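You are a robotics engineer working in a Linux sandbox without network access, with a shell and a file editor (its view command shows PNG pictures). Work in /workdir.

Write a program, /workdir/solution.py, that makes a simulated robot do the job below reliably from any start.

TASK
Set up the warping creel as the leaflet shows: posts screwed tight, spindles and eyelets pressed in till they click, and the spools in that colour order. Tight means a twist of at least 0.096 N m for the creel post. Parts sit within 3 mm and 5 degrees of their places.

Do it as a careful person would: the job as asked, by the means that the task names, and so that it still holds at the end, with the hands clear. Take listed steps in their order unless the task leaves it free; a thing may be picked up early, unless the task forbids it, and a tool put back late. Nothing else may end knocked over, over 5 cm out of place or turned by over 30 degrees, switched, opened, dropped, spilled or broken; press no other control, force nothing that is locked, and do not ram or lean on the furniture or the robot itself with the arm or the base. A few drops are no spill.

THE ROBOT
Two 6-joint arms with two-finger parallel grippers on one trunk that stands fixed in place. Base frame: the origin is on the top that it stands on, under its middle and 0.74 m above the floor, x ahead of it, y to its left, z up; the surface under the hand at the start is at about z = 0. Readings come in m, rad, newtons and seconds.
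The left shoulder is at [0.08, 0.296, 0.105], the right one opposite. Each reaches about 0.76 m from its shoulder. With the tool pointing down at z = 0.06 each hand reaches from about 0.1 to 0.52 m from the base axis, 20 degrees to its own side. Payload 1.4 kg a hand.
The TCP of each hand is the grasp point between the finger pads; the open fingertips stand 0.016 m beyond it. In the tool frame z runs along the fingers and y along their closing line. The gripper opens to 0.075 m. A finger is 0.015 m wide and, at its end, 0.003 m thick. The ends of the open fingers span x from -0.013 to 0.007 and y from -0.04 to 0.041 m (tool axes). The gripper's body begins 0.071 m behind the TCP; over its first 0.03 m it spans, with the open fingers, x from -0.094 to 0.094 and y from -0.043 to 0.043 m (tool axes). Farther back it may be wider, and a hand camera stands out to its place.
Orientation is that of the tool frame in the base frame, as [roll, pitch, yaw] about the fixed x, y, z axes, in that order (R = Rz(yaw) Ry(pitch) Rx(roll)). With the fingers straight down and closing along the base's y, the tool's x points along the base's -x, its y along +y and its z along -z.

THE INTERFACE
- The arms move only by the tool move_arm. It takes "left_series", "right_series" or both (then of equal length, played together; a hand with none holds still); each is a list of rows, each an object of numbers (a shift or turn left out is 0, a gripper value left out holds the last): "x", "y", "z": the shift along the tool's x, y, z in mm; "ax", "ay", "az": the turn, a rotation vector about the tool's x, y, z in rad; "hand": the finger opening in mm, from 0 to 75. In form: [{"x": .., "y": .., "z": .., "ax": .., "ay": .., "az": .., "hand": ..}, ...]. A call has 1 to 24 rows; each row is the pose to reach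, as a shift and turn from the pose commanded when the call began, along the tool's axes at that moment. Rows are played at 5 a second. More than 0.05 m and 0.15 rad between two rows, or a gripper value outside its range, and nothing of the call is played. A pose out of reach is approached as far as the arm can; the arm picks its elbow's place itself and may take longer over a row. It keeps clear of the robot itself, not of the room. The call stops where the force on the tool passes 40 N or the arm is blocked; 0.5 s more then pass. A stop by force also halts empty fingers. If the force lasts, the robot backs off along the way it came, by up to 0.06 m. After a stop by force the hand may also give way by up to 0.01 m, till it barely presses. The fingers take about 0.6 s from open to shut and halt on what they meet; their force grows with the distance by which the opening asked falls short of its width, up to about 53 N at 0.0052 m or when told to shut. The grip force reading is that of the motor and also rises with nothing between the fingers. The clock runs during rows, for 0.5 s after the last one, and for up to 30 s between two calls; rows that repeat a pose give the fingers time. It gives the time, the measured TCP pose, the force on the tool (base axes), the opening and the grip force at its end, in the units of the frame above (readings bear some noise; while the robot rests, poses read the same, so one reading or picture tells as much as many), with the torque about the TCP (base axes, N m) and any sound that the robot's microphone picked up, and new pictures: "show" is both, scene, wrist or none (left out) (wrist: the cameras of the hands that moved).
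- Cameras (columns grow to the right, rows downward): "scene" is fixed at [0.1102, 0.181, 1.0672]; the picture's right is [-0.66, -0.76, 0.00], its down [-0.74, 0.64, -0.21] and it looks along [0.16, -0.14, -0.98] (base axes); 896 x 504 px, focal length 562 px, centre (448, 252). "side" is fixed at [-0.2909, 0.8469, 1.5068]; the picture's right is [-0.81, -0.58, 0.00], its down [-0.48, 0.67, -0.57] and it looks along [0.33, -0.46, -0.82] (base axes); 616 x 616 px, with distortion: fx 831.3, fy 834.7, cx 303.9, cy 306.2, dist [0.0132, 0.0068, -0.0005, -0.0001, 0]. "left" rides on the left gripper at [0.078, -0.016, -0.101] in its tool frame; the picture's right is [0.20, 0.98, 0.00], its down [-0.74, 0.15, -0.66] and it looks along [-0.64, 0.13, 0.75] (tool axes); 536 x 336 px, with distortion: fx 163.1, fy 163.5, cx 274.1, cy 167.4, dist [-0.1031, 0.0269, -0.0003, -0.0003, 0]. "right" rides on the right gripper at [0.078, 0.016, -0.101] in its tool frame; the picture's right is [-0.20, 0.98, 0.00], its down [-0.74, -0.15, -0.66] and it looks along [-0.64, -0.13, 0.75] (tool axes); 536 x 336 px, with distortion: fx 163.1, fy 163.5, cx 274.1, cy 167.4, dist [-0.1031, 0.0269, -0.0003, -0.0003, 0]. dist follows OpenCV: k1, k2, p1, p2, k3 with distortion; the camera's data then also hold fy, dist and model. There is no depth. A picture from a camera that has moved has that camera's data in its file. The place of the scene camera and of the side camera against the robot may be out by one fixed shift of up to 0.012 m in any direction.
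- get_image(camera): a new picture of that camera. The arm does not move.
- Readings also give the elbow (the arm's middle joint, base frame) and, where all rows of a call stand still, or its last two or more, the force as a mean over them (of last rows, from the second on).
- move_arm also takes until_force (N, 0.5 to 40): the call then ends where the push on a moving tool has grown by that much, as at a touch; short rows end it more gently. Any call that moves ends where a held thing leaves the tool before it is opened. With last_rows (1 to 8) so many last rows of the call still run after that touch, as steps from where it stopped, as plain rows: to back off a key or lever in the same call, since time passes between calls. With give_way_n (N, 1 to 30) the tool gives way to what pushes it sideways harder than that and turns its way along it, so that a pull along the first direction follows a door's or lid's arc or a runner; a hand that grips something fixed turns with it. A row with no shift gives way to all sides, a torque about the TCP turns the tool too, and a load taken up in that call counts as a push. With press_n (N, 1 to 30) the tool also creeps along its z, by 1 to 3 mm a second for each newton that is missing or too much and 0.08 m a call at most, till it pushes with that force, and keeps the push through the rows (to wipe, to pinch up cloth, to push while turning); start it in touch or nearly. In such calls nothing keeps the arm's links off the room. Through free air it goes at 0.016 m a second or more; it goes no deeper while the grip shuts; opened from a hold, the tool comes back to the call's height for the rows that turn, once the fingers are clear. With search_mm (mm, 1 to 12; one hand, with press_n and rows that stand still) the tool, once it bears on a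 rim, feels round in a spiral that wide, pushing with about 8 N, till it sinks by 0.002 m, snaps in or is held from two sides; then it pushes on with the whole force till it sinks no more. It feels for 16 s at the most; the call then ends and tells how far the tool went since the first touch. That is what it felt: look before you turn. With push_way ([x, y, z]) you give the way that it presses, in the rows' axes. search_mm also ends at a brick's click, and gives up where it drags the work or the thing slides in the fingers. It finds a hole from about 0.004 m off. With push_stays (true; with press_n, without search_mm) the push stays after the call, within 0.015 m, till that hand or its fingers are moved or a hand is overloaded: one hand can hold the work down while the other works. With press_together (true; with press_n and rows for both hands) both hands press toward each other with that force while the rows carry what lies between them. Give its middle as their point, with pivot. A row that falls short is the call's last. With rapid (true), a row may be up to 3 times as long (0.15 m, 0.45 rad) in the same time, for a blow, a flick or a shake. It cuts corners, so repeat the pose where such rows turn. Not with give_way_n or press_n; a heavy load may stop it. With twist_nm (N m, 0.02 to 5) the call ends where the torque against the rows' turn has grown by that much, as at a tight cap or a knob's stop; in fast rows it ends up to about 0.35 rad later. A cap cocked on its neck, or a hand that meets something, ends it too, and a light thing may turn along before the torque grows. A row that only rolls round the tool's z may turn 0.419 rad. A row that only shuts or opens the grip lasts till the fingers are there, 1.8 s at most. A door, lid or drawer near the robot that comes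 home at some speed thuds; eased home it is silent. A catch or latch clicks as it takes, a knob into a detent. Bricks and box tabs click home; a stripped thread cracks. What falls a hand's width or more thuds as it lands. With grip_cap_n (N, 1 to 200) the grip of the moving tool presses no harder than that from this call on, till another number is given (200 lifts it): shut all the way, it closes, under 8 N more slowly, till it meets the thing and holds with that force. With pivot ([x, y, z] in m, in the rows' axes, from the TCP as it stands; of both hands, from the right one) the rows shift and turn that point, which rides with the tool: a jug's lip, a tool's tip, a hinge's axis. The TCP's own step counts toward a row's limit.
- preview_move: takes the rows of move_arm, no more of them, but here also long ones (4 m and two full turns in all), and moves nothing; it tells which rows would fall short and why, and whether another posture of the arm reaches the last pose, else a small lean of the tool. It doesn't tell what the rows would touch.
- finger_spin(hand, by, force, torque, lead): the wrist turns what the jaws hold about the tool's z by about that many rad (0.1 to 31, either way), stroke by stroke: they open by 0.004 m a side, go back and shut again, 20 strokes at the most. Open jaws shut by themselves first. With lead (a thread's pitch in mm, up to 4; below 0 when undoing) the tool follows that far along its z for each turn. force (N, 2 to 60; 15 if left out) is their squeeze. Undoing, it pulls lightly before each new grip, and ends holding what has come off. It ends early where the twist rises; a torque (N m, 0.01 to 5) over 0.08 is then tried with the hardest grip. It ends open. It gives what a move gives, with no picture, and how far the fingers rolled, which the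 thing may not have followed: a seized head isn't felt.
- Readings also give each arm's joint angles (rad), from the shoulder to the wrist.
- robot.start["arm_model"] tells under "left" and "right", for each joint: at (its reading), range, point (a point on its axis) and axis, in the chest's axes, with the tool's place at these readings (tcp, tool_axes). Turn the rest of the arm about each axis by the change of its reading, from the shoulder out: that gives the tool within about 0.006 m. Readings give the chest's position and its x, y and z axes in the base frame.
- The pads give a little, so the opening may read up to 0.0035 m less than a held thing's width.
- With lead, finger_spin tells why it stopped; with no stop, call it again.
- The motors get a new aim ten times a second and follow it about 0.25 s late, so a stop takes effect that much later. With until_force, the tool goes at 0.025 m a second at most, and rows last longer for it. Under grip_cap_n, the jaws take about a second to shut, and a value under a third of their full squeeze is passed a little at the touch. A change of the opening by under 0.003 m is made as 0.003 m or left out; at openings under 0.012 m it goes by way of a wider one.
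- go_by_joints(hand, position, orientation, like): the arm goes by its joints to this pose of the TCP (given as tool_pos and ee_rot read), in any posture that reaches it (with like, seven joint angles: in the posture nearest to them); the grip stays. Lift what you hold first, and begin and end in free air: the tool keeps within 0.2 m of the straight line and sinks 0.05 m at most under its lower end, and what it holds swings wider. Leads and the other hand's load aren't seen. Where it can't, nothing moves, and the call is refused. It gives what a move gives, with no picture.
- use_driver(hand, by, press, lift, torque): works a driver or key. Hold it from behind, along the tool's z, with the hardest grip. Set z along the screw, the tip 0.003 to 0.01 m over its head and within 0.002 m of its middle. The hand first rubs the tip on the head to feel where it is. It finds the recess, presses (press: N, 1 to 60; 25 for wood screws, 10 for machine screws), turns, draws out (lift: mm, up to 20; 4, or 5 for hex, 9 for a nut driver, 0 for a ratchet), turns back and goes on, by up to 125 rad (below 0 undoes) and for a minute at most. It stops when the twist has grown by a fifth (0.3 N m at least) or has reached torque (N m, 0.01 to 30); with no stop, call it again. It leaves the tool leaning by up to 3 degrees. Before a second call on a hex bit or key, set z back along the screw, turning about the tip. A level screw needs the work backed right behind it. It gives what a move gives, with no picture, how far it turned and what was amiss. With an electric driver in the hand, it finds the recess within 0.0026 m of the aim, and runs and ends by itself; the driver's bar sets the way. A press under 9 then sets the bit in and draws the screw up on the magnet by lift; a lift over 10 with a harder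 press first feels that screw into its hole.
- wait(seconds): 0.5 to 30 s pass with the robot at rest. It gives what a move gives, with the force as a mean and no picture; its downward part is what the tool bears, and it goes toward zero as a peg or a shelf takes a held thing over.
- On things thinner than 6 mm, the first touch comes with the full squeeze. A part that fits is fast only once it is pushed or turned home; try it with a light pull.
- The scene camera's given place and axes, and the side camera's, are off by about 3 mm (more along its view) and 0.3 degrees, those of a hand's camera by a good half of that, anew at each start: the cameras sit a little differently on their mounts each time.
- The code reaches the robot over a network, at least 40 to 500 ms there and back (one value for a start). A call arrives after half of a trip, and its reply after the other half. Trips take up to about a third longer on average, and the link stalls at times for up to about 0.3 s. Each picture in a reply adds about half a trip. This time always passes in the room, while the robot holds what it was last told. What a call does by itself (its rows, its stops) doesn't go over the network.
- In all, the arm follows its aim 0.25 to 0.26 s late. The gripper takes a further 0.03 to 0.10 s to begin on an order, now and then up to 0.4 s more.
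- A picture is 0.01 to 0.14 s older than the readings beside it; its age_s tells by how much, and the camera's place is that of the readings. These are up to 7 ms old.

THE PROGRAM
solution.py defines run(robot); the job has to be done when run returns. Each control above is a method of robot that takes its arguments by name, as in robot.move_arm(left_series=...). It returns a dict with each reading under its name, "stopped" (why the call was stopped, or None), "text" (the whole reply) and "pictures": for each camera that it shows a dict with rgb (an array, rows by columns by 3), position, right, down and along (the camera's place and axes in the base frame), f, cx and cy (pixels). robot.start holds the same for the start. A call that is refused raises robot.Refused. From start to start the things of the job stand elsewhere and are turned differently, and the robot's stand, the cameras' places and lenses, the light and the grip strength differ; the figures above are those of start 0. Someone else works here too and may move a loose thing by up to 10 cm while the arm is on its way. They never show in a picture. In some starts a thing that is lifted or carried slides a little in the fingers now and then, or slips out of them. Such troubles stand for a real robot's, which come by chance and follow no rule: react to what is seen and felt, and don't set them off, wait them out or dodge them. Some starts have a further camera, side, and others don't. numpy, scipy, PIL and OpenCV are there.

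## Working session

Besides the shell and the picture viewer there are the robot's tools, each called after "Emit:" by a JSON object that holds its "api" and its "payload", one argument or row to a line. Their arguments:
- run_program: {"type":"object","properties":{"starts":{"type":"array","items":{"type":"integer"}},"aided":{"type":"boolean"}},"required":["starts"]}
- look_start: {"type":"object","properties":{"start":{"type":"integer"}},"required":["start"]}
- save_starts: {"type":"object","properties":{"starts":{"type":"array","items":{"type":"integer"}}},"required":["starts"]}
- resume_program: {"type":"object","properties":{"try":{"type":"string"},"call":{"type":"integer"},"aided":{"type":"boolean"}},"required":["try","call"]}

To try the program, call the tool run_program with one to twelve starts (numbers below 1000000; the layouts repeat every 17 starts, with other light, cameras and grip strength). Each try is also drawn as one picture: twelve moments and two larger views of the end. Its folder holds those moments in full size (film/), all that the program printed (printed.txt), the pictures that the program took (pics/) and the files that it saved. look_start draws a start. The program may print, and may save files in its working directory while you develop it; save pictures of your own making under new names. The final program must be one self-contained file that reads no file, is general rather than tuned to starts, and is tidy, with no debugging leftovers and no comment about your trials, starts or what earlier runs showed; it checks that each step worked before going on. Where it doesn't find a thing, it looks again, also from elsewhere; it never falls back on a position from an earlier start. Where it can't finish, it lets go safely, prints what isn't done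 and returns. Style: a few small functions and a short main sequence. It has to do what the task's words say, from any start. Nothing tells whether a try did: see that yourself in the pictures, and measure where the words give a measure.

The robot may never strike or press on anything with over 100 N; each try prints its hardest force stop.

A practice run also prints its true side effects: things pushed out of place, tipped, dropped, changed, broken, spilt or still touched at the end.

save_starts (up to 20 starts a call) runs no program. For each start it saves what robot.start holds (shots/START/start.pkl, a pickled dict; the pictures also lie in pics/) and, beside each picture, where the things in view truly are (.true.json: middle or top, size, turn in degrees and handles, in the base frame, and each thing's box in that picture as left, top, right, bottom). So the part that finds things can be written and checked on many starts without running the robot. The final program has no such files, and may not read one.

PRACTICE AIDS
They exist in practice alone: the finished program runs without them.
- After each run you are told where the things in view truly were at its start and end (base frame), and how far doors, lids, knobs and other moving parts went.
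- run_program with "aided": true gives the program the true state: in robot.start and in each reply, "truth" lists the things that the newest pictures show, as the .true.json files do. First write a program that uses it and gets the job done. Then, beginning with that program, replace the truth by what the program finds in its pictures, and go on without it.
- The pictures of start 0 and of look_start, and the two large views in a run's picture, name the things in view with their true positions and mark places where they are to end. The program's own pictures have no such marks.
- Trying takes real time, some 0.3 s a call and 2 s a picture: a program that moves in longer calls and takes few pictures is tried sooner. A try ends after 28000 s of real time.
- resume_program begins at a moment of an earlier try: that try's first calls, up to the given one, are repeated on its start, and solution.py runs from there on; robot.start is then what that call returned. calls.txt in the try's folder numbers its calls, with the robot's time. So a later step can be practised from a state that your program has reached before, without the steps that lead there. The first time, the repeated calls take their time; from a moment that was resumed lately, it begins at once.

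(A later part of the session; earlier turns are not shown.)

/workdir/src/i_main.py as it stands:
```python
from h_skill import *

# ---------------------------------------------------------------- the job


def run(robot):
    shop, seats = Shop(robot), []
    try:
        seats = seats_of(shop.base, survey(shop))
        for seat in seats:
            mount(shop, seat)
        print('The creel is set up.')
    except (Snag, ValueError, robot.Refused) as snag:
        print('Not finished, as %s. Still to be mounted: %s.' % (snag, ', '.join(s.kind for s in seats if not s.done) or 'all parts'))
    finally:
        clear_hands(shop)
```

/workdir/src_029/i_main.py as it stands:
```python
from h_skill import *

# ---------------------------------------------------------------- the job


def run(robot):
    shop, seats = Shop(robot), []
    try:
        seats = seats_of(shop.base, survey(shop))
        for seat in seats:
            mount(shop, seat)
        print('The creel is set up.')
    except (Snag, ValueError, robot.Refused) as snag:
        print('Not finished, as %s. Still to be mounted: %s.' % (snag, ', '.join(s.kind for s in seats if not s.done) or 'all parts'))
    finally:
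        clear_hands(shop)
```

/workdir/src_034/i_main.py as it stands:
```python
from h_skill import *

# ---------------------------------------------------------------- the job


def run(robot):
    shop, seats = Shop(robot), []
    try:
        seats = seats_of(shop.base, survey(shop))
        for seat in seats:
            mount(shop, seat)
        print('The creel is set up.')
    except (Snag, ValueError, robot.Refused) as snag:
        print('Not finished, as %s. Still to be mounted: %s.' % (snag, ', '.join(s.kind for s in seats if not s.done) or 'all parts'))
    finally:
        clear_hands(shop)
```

View /workdir/v/m.png

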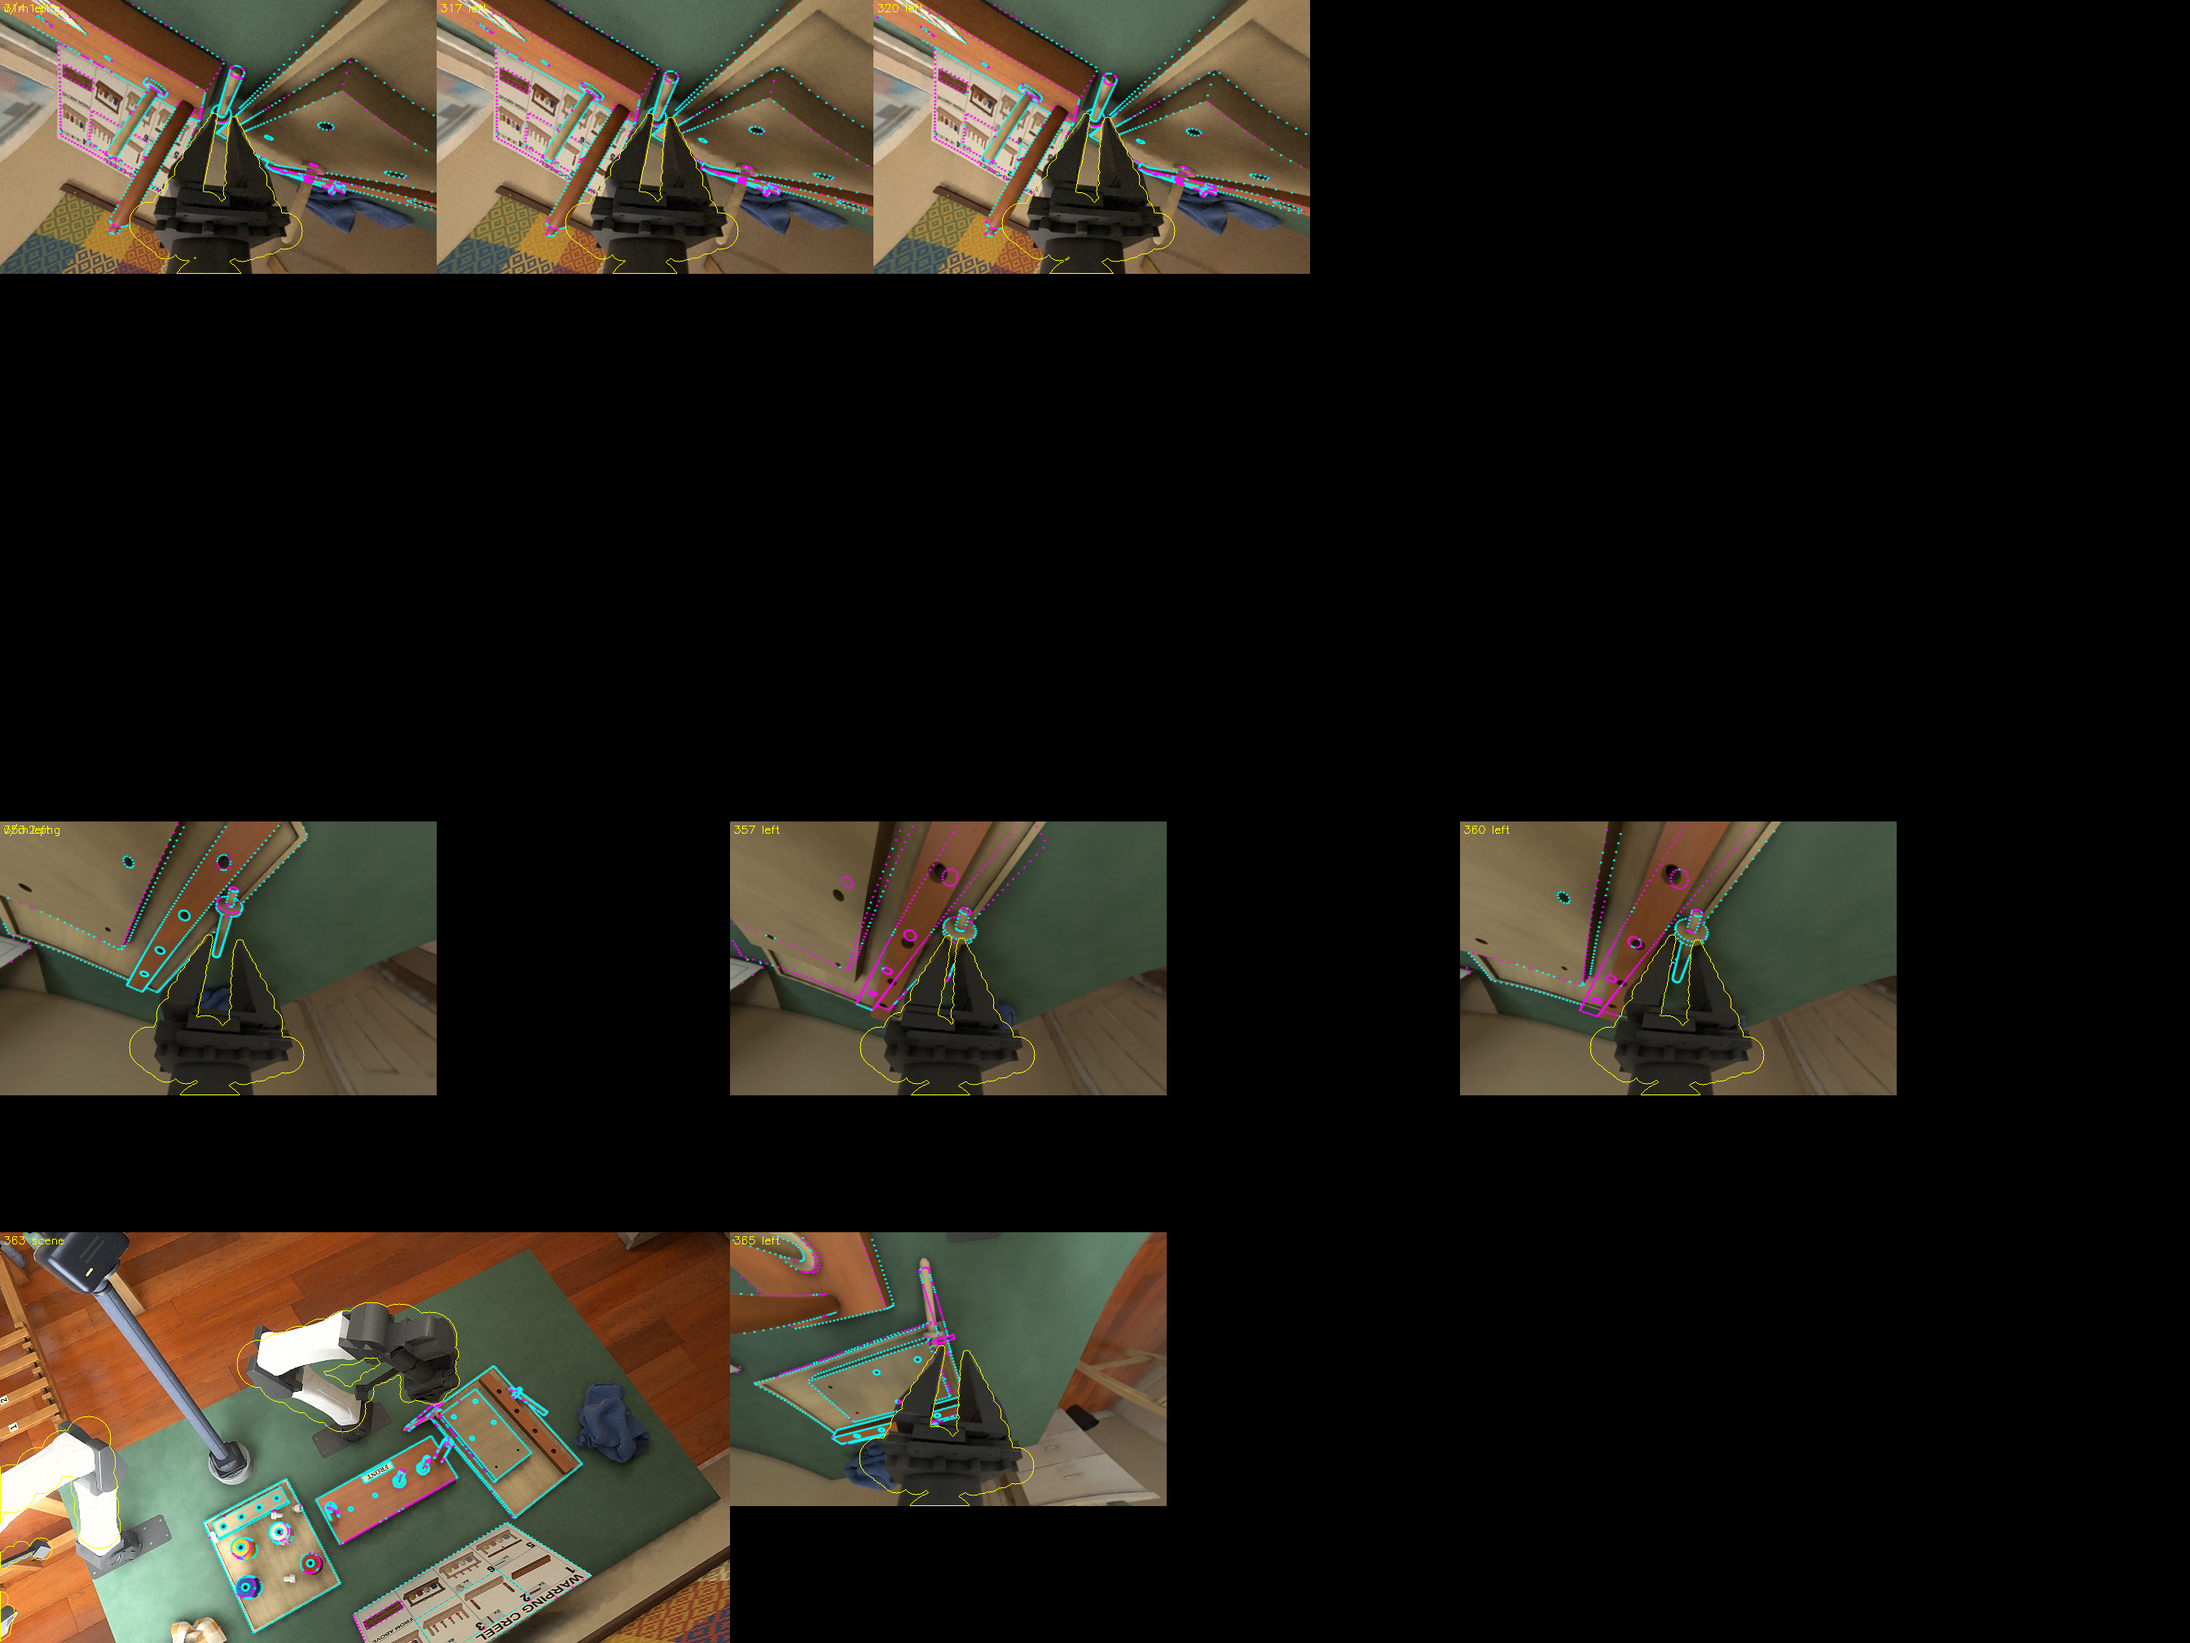

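```bash
cd /workdir; export OMP_NUM_THREADS=1; grep -h "reached" runs/034_start*/log.txt runs/027_start*/log.txt | python -c "
import sys,re,numpy as np
R=np.array([list(map(float,re.findall(r'-?\d+\.?\d*',l[18:]))) for l in sys.stdin]); f=np.linalg.norm(R[:,3:],axis=1); m=np.linalg.norm(R[:,:3],axis=1)
print(len(R),np.percentile(f,[50,90,99,100])); print(R[f>8]); print((m>3.5).sum())"; cat bench_eye.py
```

```text
403 [ 2.86356421  8.24826975 12.95209066 19.15489494]
[[  0.3   0.9  -2.4   6.4   4.7   3.5]
 [ -0.8   0.1   3.4  -1.9  -0.2   8.9]
 [ -0.5  -1.   -3.5   6.9  -4.7   1.4]
 [  1.1  -3.1   5.3  -1.8   3.    8.2]
 [ -0.4   2.4   1.2  -1.    3.7   9.2]
 [  0.7   1.3  -2.2   7.2   2.9   3.3]
 [  0.8  -0.8  -2.6   7.8   5.8   1.8]
 [  2.2   3.5  11.5   3.6   5.2   9.2]
 [  5.2   3.    9.6   3.    4.   12.6]
 [  2.   -1.4   8.7   5.    3.6  11.4]
 [ -0.6  -0.6   2.   -3.6   7.2  -0.2]
 [  1.5  -0.4  -0.6   4.7  10.6   0.6]
 [ -3.4   0.3   3.8  -6.6   3.5  10.2]
 [ -3.1   1.    3.4 -11.1   6.7  14.1]
 [ -2.7   2.3   2.1  -3.4   3.9   7.1]
 [ -1.2   0.2   2.2  -3.3   3.9   7.6]
 [  0.5  -0.1  -2.1   4.3   7.8   3.2]
 [ -0.8  -0.5  -3.4   7.2  -4.5   1.2]
 [  1.8  -0.2  -6.2   6.1  -8.1   2.9]
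 [  0.9  -0.8  -4.    4.8   6.2   4.3]
 [ -0.5  -0.6  -2.6   5.    5.9   2.3]
 [  0.3   0.4  -6.5   5.9   4.9   3.7]
 [ -0.2   0.6  -3.    4.1   5.4   4.3]
 [  0.6  -0.3   1.5   0.7   6.8   4.9]
 [ -1.    0.2  -0.2   7.   -5.    0.2]
 [ -1.4  -0.3   2.5  -4.3   1.6   7.2]
 [  0.    2.3   7.5   4.3  13.9   5.2]
 [  0.4   0.4   6.5   1.6   6.9   4.2]
 [ -0.5  -0.2  -0.8   6.9   4.5   3.1]
 [  2.9   3.6   9.9  -2.2  -4.9   8.7]
 [ -0.3  -0.5  -9.2   7.5  -6.4   2. ]
 [ -0.9   1.1  -4.4   6.5  -5.7   1.3]
 [  0.    0.1  -4.1   8.1  -4.1   2. ]
 [  0.9   0.2  -4.7   4.9   5.8   2.8]
 [ -1.5  -1.    0.8   4.6   7.6   4. ]
 [ -1.5  -0.3  -5.3   3.9  -6.8   2.4]
 [  0.4   1.1  -1.7   3.1  -7.9   1.3]
 [  0.7   0.1  -5.1   4.9  -7.4   1.5]
 [ -0.8  -0.2  -3.6   5.1  -7.3   2.5]
 [  0.9  -1.    4.2  -1.1  -2.    8.4]
 [  0.1  -0.4   4.2   1.8  -1.8  11. ]
 [ -0.8  -2.1   4.4   0.2  -0.5   9.4]
 [  0.2   0.2   3.3  -0.9  -2.2  10.9]
 [ -1.8   1.2   2.7  -4.1   3.5   6.2]
 [  0.9   0.5   4.   -2.1   0.7  11.7]
 [ -1.4   1.5   3.1  -3.1  -0.5  17.7]
 [ -5.    4.3   6.6   2.   -0.3   8. ]
 [ -1.2  -1.7   9.3   1.9  -0.6  11.2]]
54
"""dev: insert eyelets with a model that is made wrong"""
import sys; sys.path[:0]=['/workdir']
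import devrun
from devrun import *
from devrun import log
class Stop(BaseException): pass
def truth(shop,arm,th):
    shop.robot.get_image(camera=arm.side); T=Rec.now.last['truth']
    r=[t for t in T if t['name']=='guide rail']; h=th.pose[:3,3]
    e=min((t for t in T if t['name']=='guide eyelet'),key=lambda t:norm(np.array(t['centre'])-h),default=None)
    s='eyelet %s rail %s'%(e and ('%.0f'%(e['centre'][2]*1e3-202),e['tilt']),r and (r[0]['centre'][2],r[0]['tilt']))
    if r and r[0]['centre'][2]>.196 or r and r[0]['centre'][2]<.19: log('RAIL OFF',s); raise Stop
    return s
def job(robot,ck,errors,budget=330,seed=0):
    shop,seats=load('/workdir/runs/'+ck); shop.robot.real=robot; Rec.now=shop.robot; shop.clutter=clutter_gap(shop,Ground(shop)); shop.rng=np.random.default_rng(seed)
    old=Hooking.enter; n00=Rec.now.n; errors=list(errors)
    def enter(self,k):
        arm,th=self.arm,self.part; A=th.local
        if Rec.now.n-n00>budget or not errors: raise Stop
        swung,dx,dy,dz=errors.pop(0); n0=Rec.now.n; h_skill.SLIDE=SLIDE*.05
        for sign in (1,-1,0):
            th.local=A; hand=arm.hand.pose; start=th.pose; pivot=frame(apply(start,0.006*Z),np.cross(hand[:3,1],start[:3,2]),start[:3,2])
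            th.place(pivot@pose(np.array([dx,dy,dz])*MM,Y*sign*swung*16*DEG)@inv(pivot)@start,spread(.3,.1,.3,.1,.3,.1),arm.hand,pivot)
            try: self.__init__(arm,self.seat); need(arm.move(pose(.01*Z)@self.tool()),'no way'); break
            except Snag as s: pass
        try: old(self,0); ok='ok'
        except Snag as s: ok=str(s)
        h_skill.SLIDE=SLIDE
        log('TRIAL',(sign*swung,dx,dy,dz),ok,Rec.now.n-n0,truth(shop,arm,th)); need(ok=='ok',ok)
    Hooking.enter=enter
    oldgo=h_skill.let_go
    def let_go(arm,*a):
        th=arm.held; oldgo(arm,*a); log('  LETGO',truth(shop,arm,th))
    h_skill.let_go=let_go
    try:
        for i,seat in enumerate(seats):
            if not seat.done: mount(shop,seat)
    except Stop: log('STOP')
    except Exception: log(traceback.format_exc())
```

```bash
cd /workdir; ls; wc -l src/*.py; cat ed.py; cat stub.py; cat devrun.py
```

```text
__pycache__
aid.py
arm0.py
b1.py
b2.py
b3.py
b4.py
b4.sh
b5.py
bench_eye.py
build.py
built_029.py
cam.py
cmp.py
d1.py
d10.py
d11.py
d12.py
d13.py
d2.py
d3.py
d4.py
d5.py
d6.py
d7.py
d8.py
d9.py
data
dev.py
devrun.py
dims.py
ds.py
e1.py
e2.py
e3.py
e4.py
e5.py
e6.py
e7.py
ed.py
gv.py
kin.py
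lab.py
last.sh
lc.sh
lg.sh
mont.py
mv.py
old_g_skill.txt
ov.py
p1.py
p2.py
p3.py
p4.py
p5.py
p6.py
pics
runs
shots
show.py
solution.py
src
src_019
src_027
src_029
src_034
st.py
start0
stub.py
study.py
study2.py
study3.py
study4.py
study5.py
t1.py
t10.py
t11.py
t12.py
t13.py
t14.py
t15.py
t16.py
t17.py
t18.py
t19.py
t2.py
t20.py
t21.py
t3.py
t4.py
t5.py
t6.py
t7.py
t8.py
t9.py
tr.py
v
vis.py
   102 src/a_geo.py
   218 src/b_shape.py
   255 src/c2_find.py
   344 src/c_track.py
   195 src/d_arm.py
   179 src/e_plan.py
   218 src/f_grasp.py
   296 src/g_look.py
   441 src/h_skill.py
    16 src/i_main.py
  2264 total
import re
def sub(f,a,b,n=1):
    p='/workdir/'+(f if '.' in f else 'src/'+f+'.py'); s=open(p).read()
    assert s.count(a)==n,(f,a[:60],s.count(a)); open(p,'w').write(s.replace(a,b))
def func(f,name,new):
    """replace a def (top level or method) by new text"""
    p='/workdir/'+(f if '.' in f else 'src/'+f+'.py'); s=open(p).read()
    m=list(re.finditer(r'^( *)(def|class) %s\b.*\n(?:\1 .*\n|\n+(?=\1 ))*'%re.escape(name),s,re.M)); assert len(m)==1,(f,name,len(m))
    open(p,'w').write(s[:m[0].start()]+new.lstrip('\n')+s[m[0].end():])
import sys; sys.path[:0]=['/workdir']
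import devrun
def run(robot): devrun.job(robot)
"""dev only: runs the job with logging and checkpoints"""
import os; os.environ['OMP_NUM_THREADS']='1'; os.environ['OPENBLAS_NUM_THREADS']='1'
import sys,pickle,time,traceback,shutil
if not os.path.exists('src'): shutil.copytree('/workdir/src','src',ignore=shutil.ignore_patterns('__pycache__'))
sys.path[:0]=[os.path.abspath('src'),'/workdir']
from i_main import *
import g_look,h_skill
cv2.setNumThreads(1)
np.set_printoptions(precision=1,suppress=True,linewidth=170)
def extra(r): return [l[:160] for l in r['text'].split('\n') if l.strip() and not l.startswith(('t:','left_','right_','chest','left joints','right joints','stops so far'))]
class Rec:
    now=None
    def __init__(s,robot): s.real=robot; s.start=robot.start; s.n=0; s.t=0; s.last=None; Rec.now=s
    def __getstate__(s): return dict(n=s.n,t=s.t,start=None,last=None)
    def __getattr__(s,k):
        if k.startswith('__') or k=='real': raise AttributeError(k)
        f=getattr(s.real,k)
        if k=='Refused': return f
        def g(**kw):
            s.n+=1; r=s.last=f(**kw); s.t=r.get('t',s.t); e=extra(r) if k!='get_image' else []
            if e: log('   !!',e)
            return r
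        return g
def log(*w):
    with open('log.txt','a') as f: print('%4d %4.0f'%(Rec.now.n,Rec.now.t),*w,file=f)
_call=Arm.call
def call(arm,aims,opening=None,**o):
    q0=arm.q; ok=_call(arm,aims,opening,**o)
    with open('moves.pkl','ab') as f: pickle.dump(dict(n=Rec.now.n,side=arm.side,q0=q0,q=arm.q,aims=inverse(np.array(aims),arm.side),way=arm.way,ok=ok,held=arm.held and arm.held.kind,lag=arm.lag,force=arm.force,
       who=[f.name for f in traceback.extract_stack()[-7:-1]]),f)
    return ok
Arm.call=call
import a_geo; a_geo.log.out=log
import zlib,io
class Slim(pickle.Pickler):
    def persistent_id(s,o):
        if isinstance(o,Shape): return ('shape',[k for k,v in SHAPES.items() if v is o][0])
        if isinstance(o,Rec): return ('rec',)
        if isinstance(o,dict) and 'text' in o: return ('reply',o.get('text'))
        if isinstance(o,np.ndarray) and o.ndim==2 and o.shape[0]==o.shape[1]>100 and o.dtype==float: return ('cov',o.astype(np.float32))
def snap(shop,n):
    os.makedirs('st',exist_ok=True); b=io.BytesIO(); Slim(b).dump(shop); open('st/%d.z'%n,'wb').write(zlib.compress(b.getvalue(),1))
_look=Shop.look
def look(shop,arm=None,picture=None):
    before=[(t.kind,t.pose) for t in shop.seen]; snap(shop,Rec.now.n+(picture is None))
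    v=_look(shop,arm,picture); R=Rec.now
    rec=dict(n=R.n,name=arm.side if arm else 'scene',pose=v.pose,focal=v.focal,centre=v.centre,dist=v.dist,mask=np.packbits(v.mask>0),size=v.mask.shape,fitted=v.fitted,
      things=[(t.kind,t.pose,t.trust,v.tally.get(t),t.parent.__class__.__name__ if t.parent is None else (t.parent.kind or 'hand')) for t in shop.seen],before=before,
      hands=[(a.hand.pose,a.opening,a.q) for a in shop.arms],truth=(R.last or {}).get('truth'))
    with open('looks.pkl','ab') as f: pickle.dump(rec,f)
    if not v.fitted and v.tally: log('   unfitted look',rec['name'])
    return v
Shop.look=look
def save(name,shop,seats):
    pickle.dump((shop,seats),open('ck%s.pkl'%name,'wb')); log('CHECKPOINT',name,'cpu %.0f'%time.process_time())
def load(path):
    shop,seats=pickle.load(open(path,'rb'))
    for t in shop.nodes:
        if t.kind: t.shape=SHAPES[t.kind]
    return shop,seats
def job(robot,resume=None,upto=99,skip=()):
    seats=[]
    if resume:
        shop,seats=load('/workdir/runs/'+resume); shop.robot.real=robot; Rec.now=shop.robot
    else: shop=Shop(Rec(robot))
    try:
        if not resume: seats=seats_of(shop.base,survey(shop)); save('s',shop,seats)
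        for i,seat in enumerate(seats[:upto]):
            if not seat.done and i not in skip: mount(shop,seat); save(i,shop,seats)
        log('ALL DONE')
    except Exception:
        log(traceback.format_exc()); print('FAILED',sys.exc_info()[1]); save('x',shop,seats)
    clear_hands(shop); log('end cpu %.0f'%time.process_time())
```

```bash
cd /workdir; cat src/a_geo.py src/b_shape.py
```

```text
import itertools
from collections import namedtuple
from functools import cached_property

import cv2
import numpy as np
from scipy.sparse.csgraph import dijkstra
from scipy.spatial.transform import Rotation

# ---------------------------------------------------------------- geometry and kinematics

X, Y, Z = np.eye(3)
MM, DEG = 0.001, np.pi / 180
inv, norm = np.linalg.inv, np.linalg.norm


def log(*words):  # dev
    log.out(*words)  # dev
log.out = print  # dev


def unit(v):
    return v / np.maximum(norm(v, axis=-1, keepdims=True), 1e-12)


def pose(shift=(0, 0, 0), turn=(0, 0, 0)):
    """4x4 pose(s) from shift(s) and rotation vector(s)."""
    shift, turn = np.broadcast_arrays(np.asarray(shift, float), np.asarray(turn, float))
    out = np.zeros(shift.shape[:-1] + (4, 4))
    out[..., :3, :3] = Rotation.from_rotvec(turn.reshape(-1, 3).copy()).as_matrix().reshape(out[..., :3, :3].shape)
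    out[..., :3, 3], out[..., 3, 3] = shift, 1
    return out


def frame(origin, x, z):
    """Pose with this z axis and its x axis as near to x as can be."""
    z = unit(np.asarray(z, float))
    y = unit(np.cross(z, x))
    return np.vstack([np.column_stack([np.cross(y, z), y, z, origin]), [0, 0, 0, 1]])


def twist(m):
    """Shift and rotation vector of a pose."""
    return np.r_[m[:3, 3], Rotation.from_matrix(m[:3, :3]).as_rotvec()]


def apply(m, points):
    return np.asarray(points, float) @ np.swapaxes(m[..., :3, :3], -1, -2) + (m[..., None, :3, 3] if m.ndim > 2 else m[:3, 3])


def about_z(angles):
    return pose((0, 0, 0), Z * np.asarray(angles)[..., None])


def heading(angle):
    return np.stack([np.cos(angle), np.sin(angle), np.zeros_like(angle)], -1)


SHOULDER = {'left': np.array([0.06, 0.3, 0.105]), 'right': np.array([0.06, -0.3, 0.105])}
AXES = np.array([Z, Y, Y, Y, -Z, X])
LINKS = np.array([[0, 0, 0], [0.02, 0, 0], [0, 0, 0.264], [0.245, 0, 0.06], [0.074, 0, 0], [0, 0, 0]])
TOOL = frame([0.1663, 0, -0.044], -Z, X)
LOW = np.array([-2.5, -1.536, -1.536, -1.536, -1.536, -2.059])
HIGH = np.array([2.5, 2.059, 1.45, 1.536, 1.536, 2.059])


def link_frames(q, side):
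    """Frames of the six links and of the tool at joint angles q (..., 6)."""
    q = np.asarray(q, float)
    m, out = pose(SHOULDER[side]), []
    for i in range(6):
        m = m @ pose(LINKS[i], q[..., i, None] * AXES[i])
        out.append(m)
    return out + [m @ TOOL]


def forward(q, side):
    return link_frames(q, side)[-1]


def inverse(m, side):
    """Joint angles (elbow up) for tool pose(s) m; NaN where out of reach."""
    x, z = m[..., :3, 0], m[..., :3, 2]
    wrist = m[..., :3, 3] + TOOL[2, 3] * x - TOOL[0, 3] * z - SHOULDER[side]
    yaw = np.arctan2(wrist[..., 1], wrist[..., 0])
    c, s = np.cos(yaw), np.sin(yaw)
    pitch = np.arctan2(-z[..., 2], z[..., 0] * c + z[..., 1] * s)
    out = np.hypot(wrist[..., 0], wrist[..., 1]) - LINKS[1, 0] - LINKS[4, 0] * np.cos(pitch)
    up = wrist[..., 2] + LINKS[4, 0] * np.sin(pitch)
    a, b, d = norm(LINKS[2]), norm(LINKS[3]), np.hypot(out, up)
    with np.errstate(invalid='ignore'):
        shoulder = np.arctan2(out, up) - np.arccos((a * a + d * d - b * b) / (2 * a * d))
        elbow = np.arccos((d * d - a * a - b * b) / (2 * a * b)) - np.arctan2(LINKS[3, 0], LINKS[3, 2])
    top = np.stack([np.sin(pitch) * c, np.sin(pitch) * s, np.cos(pitch)], -1)
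    return np.stack([yaw, shoulder, elbow, (pitch - shoulder - elbow + np.pi) % (2 * np.pi) - np.pi,
                     np.arcsin(np.clip(z[..., 0] * s - z[..., 1] * c, -1, 1)),
                     np.arctan2(-(np.cross(top, x) * z).sum(-1), -(top * x).sum(-1))], -1)


def joint_room(q):
    """Angle left to the nearest joint limit; negative if beyond it or out of reach."""
    return np.nan_to_num(np.minimum(q - LOW, HIGH - q).min(-1), nan=-1)
from a_geo import *

# ---------------------------------------------------------------- shapes of the things

PALETTE = {'table': (70, 95, 75), 'cherry': (172, 98, 55), 'birch': (178, 152, 108), 'china': (215, 205, 195),
           'label': (205, 192, 165), 'hole': (40, 25, 15), 'blue': (35, 68, 140), 'white': (195, 180, 145),
           'red': (160, 35, 25), 'yellow': (205, 150, 20), 'steel': (105, 100, 92), 'unknown': (0, 0, 0)}
COLOUR = {name: i for i, name in enumerate(PALETTE)}
ROW = (0.099, 0.033, -0.033, -0.099)
POST_ROW = (0.142, -0.142)
BASE_TOP, POST_HEIGHT, RAIL_HEIGHT, TRAY_FLOOR = 0.034, 0.149, 0.02, 0.008


class Shape:
    """Solid boxes and rods (about the z axis), with the edges that show in a picture."""

    def __init__(self, colour, spacing=4 * MM, steel_below=-np.inf):
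        self.colour, self.spacing, self.seen, self.steel_below = COLOUR[colour], spacing, colour != 'unknown', steel_below
        self.boxes, self.rods, self.edges = [], [], np.zeros((0, 13))

    def edge(self, points, tangent, face_a, face_b, mark=-1):
        rows = np.hstack(np.broadcast_arrays(points, tangent, face_a, face_b))
        self.edges = np.vstack([self.edges, np.c_[rows, np.full(len(rows), mark)]])

    def line(self, a, b, face_a, face_b, mark=-1):
        n = max(2, int(norm(b - a) / self.spacing))
        self.edge(a + (b - a) * ((np.arange(n) + 0.5) / n)[:, None], unit(b - a), face_a, face_b, mark)

    def outline(self, lo, hi, z, mark=-1, side=0):
        corners = np.array([[lo[0], lo[1], z], [hi[0], lo[1], z], [hi[0], hi[1], z], [lo[0], hi[1], z]])
        for a, b in zip(corners, np.roll(corners, -1, 0)):
            outward = np.cross(unit(b - a), Z)
            self.line(a, b, outward if side else Z, side * Z if side else Z, mark)
        return corners

    def box(self, lo, hi, solid=True, seen=True):
        if solid:
            self.boxes.append(np.array([lo, hi], float))
        if seen:
            self.outline(lo, hi, hi[2], side=1)
            for corner in self.outline(lo, hi, lo[2], side=-1):
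                sign = np.sign(corner - np.add(lo, hi) / 2)
                self.line(corner, corner + Z * (hi[2] - lo[2]), X * sign, Y * sign)
        return self

    def circle(self, centre, radius, side=0, mark=-1):
        n = int(np.clip(4 * np.pi * radius / self.spacing, 12, 28))
        out = np.array([heading(a) for a in np.arange(n) * 2 * np.pi / n])
        self.edge(centre + radius * out, np.cross(Z, out), out if side else Z, side * Z if side else Z, mark)

    def rod(self, z0, z1, radius, bevel=0.0):
        self.rods.append(np.array([z0, z1, radius, bevel]))
        self.circle(z0 * Z, radius - bevel, side=-1)
        self.circle(z1 * Z, radius - bevel, side=1)
        return self

    def holes(self, places, z, radius):
        for x, y in places:
            self.circle(np.array([x, y, z - 0.3 * MM]), radius, mark=COLOUR['hole'])
        return self

    def flanks(self, eye):
        """Edge points where the rods turn away from an eye at this place."""
        rows = [self.edges[:0]]
        for z0, z1, radius, bevel in self.rods:
            n = max(2, int((z1 - z0) / self.spacing))
            heights = np.interp((np.arange(n) + 0.5) / n, [0, 1], [z0 + bevel, z1 - bevel])
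            swing = np.arccos(min(1, radius / max(np.hypot(eye[0], eye[1]), 1e-9)))
            for sign in (1, -1):
                out = heading(np.arctan2(eye[1], eye[0]) + sign * swing)
                rows.append(np.c_[radius * out + heights[:, None] * Z,
                                  np.tile(np.r_[Z, unit(eye * [1, 1, 0]), out, -1], (n, 1))])
        return np.vstack(rows)

    def edges_from(self, eye):
        """Edge points that face an eye at this place: point, tangent, two face normals and mark."""
        rows = np.vstack([self.edges, self.flanks(eye)])
        sight = unit(eye - rows[:, :3])
        return rows[np.maximum((sight * rows[:, 6:9]).sum(1), (sight * rows[:, 9:12]).sum(1)) > 0.12]

    @cached_property
    def sketch(self):
        """A few points of the outline as seen from along x; each tangent is as long as the piece that it stands for."""
        rows = np.vstack([self.edges, self.flanks(9 * X)])
        if self.rods:
            rows = rows[self.distance(rows[:, :3] + MM * (rows[:, 6:9] + rows[:, 9:12])) > 0]
            rows[:, 3:6] *= np.where(rows[:, 5:6] == 0, np.hypot(rows[:, :1], rows[:, 1:2]).clip(0, 0.02) * 0.3 / self.spacing, 1)
        every = len(rows) // 70 + 1
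        rows[:, 3:6] *= every * self.spacing
        return rows[::every]

    @cached_property
    def core(self):
        """A few points well inside the rods."""
        return np.array([Z * (z0 + share * (z1 - z0)) + 0.55 * radius * heading(8 * share + i)
                         for i, (z0, z1, radius, _) in enumerate(self.rods) for share in (0.2, 0.5, 0.8)])

    def distance(self, p):
        """Signed distance of points from the solid."""
        best = np.full(p.shape[:-1], 9.0)
        for lo, hi in self.boxes:
            d = np.maximum(lo - p, p - hi)
            best = np.minimum(best, norm(np.maximum(d, 0), axis=-1) + np.minimum(d.max(-1), 0))
        for z0, z1, radius, _ in self.rods:
            a, b = np.hypot(p[..., 0], p[..., 1]) - radius, np.maximum(z0 - p[..., 2], p[..., 2] - z1)
            best = np.minimum(best, np.hypot(np.maximum(a, 0), np.maximum(b, 0)) + np.minimum(np.maximum(a, b), 0))
        return best

    def entry(self, eye, rays, skin=0.0):
        """How far rays from an eye run till they enter the solid less its skin; inf if they miss."""
        best = np.full(len(rays), np.inf)
        rays = np.where(np.abs(rays) < 1e-9, 1e-9, rays)
        for lo, hi in self.boxes:
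            a, b = (lo + skin - eye) / rays, (hi - skin - eye) / rays
            near, far = np.minimum(a, b).max(1), np.maximum(a, b).min(1)
            best = np.where((near < far) & (near > 0), np.minimum(best, near), best)
        for z0, z1, radius, bevel in self.rods:
            flat = rays[:, 0] ** 2 + rays[:, 1] ** 2
            middle = -(rays[:, :2] @ eye[:2]) / flat
            square = middle ** 2 - (eye[:2] @ eye[:2] - (radius - skin - bevel * (skin > 0)) ** 2) / flat
            half = np.sqrt(np.maximum(square, 0))
            a, b = (z0 + skin - eye[2]) / rays[:, 2], (z1 - skin - eye[2]) / rays[:, 2]
            near, far = np.maximum(middle - half, np.minimum(a, b)), np.minimum(middle + half, np.maximum(a, b))
            best = np.where((near < far) & (near > 0), np.minimum(best, near), best)
        return best

    @cached_property
    def balls(self):
        """Balls (x, y, z, radius) that roughly fill the solid."""
        balls = [(*point, 0) for point in self.edges[::2, :3]]
        for z0, z1, radius, _ in self.rods:
            if z1 - z0 > 2 * radius:
                balls += [(0, 0, z, radius) for z in np.linspace(z0 + radius, z1 - radius, int((z1 - z0) / radius))]
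        return np.array(balls)

    @cached_property
    def bounds(self):
        return np.array([f(np.vstack(self.boxes + [[[-r, -r, a], [r, r, b]] for a, b, r, _ in self.rods]), 0)
                         for f in (np.min, np.max)])


def tray_shape(half_length, block, holes, hole_radius):
    shape, (a, b), rim, top = Shape('birch', 6 * MM), (half_length, 0.11), 0.005, 0.012
    shape.box((-a, -b, 0), (a, b, top), solid=False).box((-a, -b, 0), (a, b, TRAY_FLOOR), seen=False)
    for lo, hi in (((-a, -b), (rim - a, b)), ((a - rim, -b), (a, b)), ((-a, -b), (a, rim - b)), ((-a, b - rim), (a, b))):
        shape.box((*lo, 0), (*hi, top), seen=False)
    return shape.box(*block).holes(holes, block[1][2], hole_radius)


def base_shape():
    shape = Shape('cherry', 5 * MM).box((-0.06, -0.16, 0), (0.06, 0.16, BASE_TOP))
    return shape.holes([(0, y) for y in ROW], BASE_TOP, 0.004).holes([(0, y) for y in POST_ROW], BASE_TOP, 0.0034)


def label_shape():
    shape, lo, hi = Shape('label', 5 * MM), (-0.0548, -0.04, BASE_TOP), (-0.0366, 0.04, BASE_TOP + 0.0008)
    shape.box(lo, hi, seen=False).outline(lo, hi, hi[2])
    return shape


def leaflet_shape():
    shape = Shape('label', 12 * MM)
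    shape.box((0, -0.21, 0), (0.002, 0.21, 0.297), seen=False)
    for left, right, low, high in ((0.21, -0.21, 0, 0.297), (0.1008, -0.1008, 0.138, 0.2666), (-0.1046, -0.196, 0.046, 0.08)):
        corners = np.array([(0, left, low), (0, right, low), (0, right, high), (0, left, high)])
        for a, b in zip(corners, np.roll(corners, -1, 0)):
            shape.line(a, b, -X, -X)
    return shape


SPINDLE_PLACES = tuple((x, y) for x in (-0.115, -0.045) for y in (0, -0.07))
EYELET_PLACES = tuple((-0.105, y) for y in (-0.069, -0.023, 0.023, 0.069))
SHAPES = {
    'base': base_shape(),
    'label': label_shape(),
    'spindle board': tray_shape(0.165, ((-0.14, -0.092, TRAY_FLOOR), (0.07, 0.022, 0.028)), SPINDLE_PLACES, 0.0043),
    'spool board': tray_shape(0.14, ((-0.125, -0.09, TRAY_FLOOR), (-0.085, 0.09, 0.026)), EYELET_PLACES, 0.0065),
    'rail': Shape('cherry').box((-0.156, -0.015, 0), (0.156, 0.015, RAIL_HEIGHT))
                           .holes([(x, 0) for x in ROW], RAIL_HEIGHT, 0.0059),
    'post': Shape('cherry', steel_below=-0.0011).rod(-0.011, -0.001, 0.003).rod(-0.001, POST_HEIGHT, 0.0099).rod(POST_HEIGHT, 0.161, 0.0045),
    'spindle': Shape('birch', 3 * MM).rod(-0.017, 0, 0.004).rod(0, 0.005, 0.014).rod(0.005, 0.093, 0.006),
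    'eyelet': Shape('china', 2 * MM).rod(-0.014, 0, 0.006).rod(0, 0.012, 0.0095),
    'leaflet': leaflet_shape(),
    'wall': Shape('unknown').box((0.11, -1, 0), (0.5, 1, 1), seen=False),
    'unseen': Shape('unknown').box((0.2, -1, 0), (1, 1, 0.2), seen=False).box((0.48, -1, 0), (1, 1, 0.3), seen=False)
                              .box((0.58, -1, 0), (1, 1, 1), seen=False),
    'mast': Shape('unknown').rod(0, 0.045, 0.075).rod(0, 1, 0.045),
    'foot': Shape('unknown').box((-0.042, -0.107, 0), (0.042, 0.107, 0.033), seen=False).rod(0, 0.05, 0.044).rod(0.05, 0.165, 0.057),
    **{colour: Shape(colour).rod(0, 0.072, 0.023, 0.002).holes([(0, 0)], 0.072, 0.007)
       for colour in ('blue', 'white', 'red', 'yellow')},
}


def finger_balls():
    """Balls (x, y, z, radius) that fill one finger, y counted from its pad."""
    balls, z = [], 0.0135
    while z > -0.066:
        radius = np.interp(z, [-0.06, 0.015], [0.0115, 0.0017])
        lo = np.interp(z, [-0.066, -0.05, -0.035, 0.015], [-0.096, -0.07, -0.052, -0.009]) + radius
        hi = 0.006 - radius
        balls += [(x, radius + 0.055 * (0.015 - z), z, radius) for x in np.linspace(lo, hi, 2 + int((hi - lo) / (1.6 * radius + MM)))]
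        z -= 1.3 * radius + MM
    return np.array(balls)


FINGER = finger_balls()
PALM = np.array([(x, y, -0.083, 0.012) for x in np.linspace(-0.086, -0.004, 5) for y in np.linspace(-0.038, 0.038, 5)]
                + [(x, y, -0.072, 0.011) for x in (-0.008, -0.04, -0.07) for y in np.linspace(-0.03, 0.03, 4)]
                + [(-0.044, 0, z, 0.032) for z in (-0.11, -0.135, -0.16)] + [(-0.08, 0, -0.11, 0.022)]
                + [(x, 0, -0.123 + 0.13 * x, 0.013) for x in np.linspace(-0.005, 0.065, 5)])
LINK_BALLS = {1: np.array([(0, 0, z, 0.045) for z in np.linspace(0.08, 0.264, 4)]),
              2: np.array([(0.245 * t, 0, 0.06, 0.04) for t in np.linspace(0, 1, 6)]),
              3: np.array([(0.035, 0, 0.03, 0.045), (0.074, 0, 0.06, 0.04), (0.074, 0, 0, 0.036)])}


def hand_balls(side, opening):
    finger = FINGER + [0, opening / 2, 0, 0]
    return np.vstack([finger, finger * [1, -1, 1, 1], PALM, [0.086, -0.017 if side == 'left' else 0.017, -0.11, 0.018]])
```

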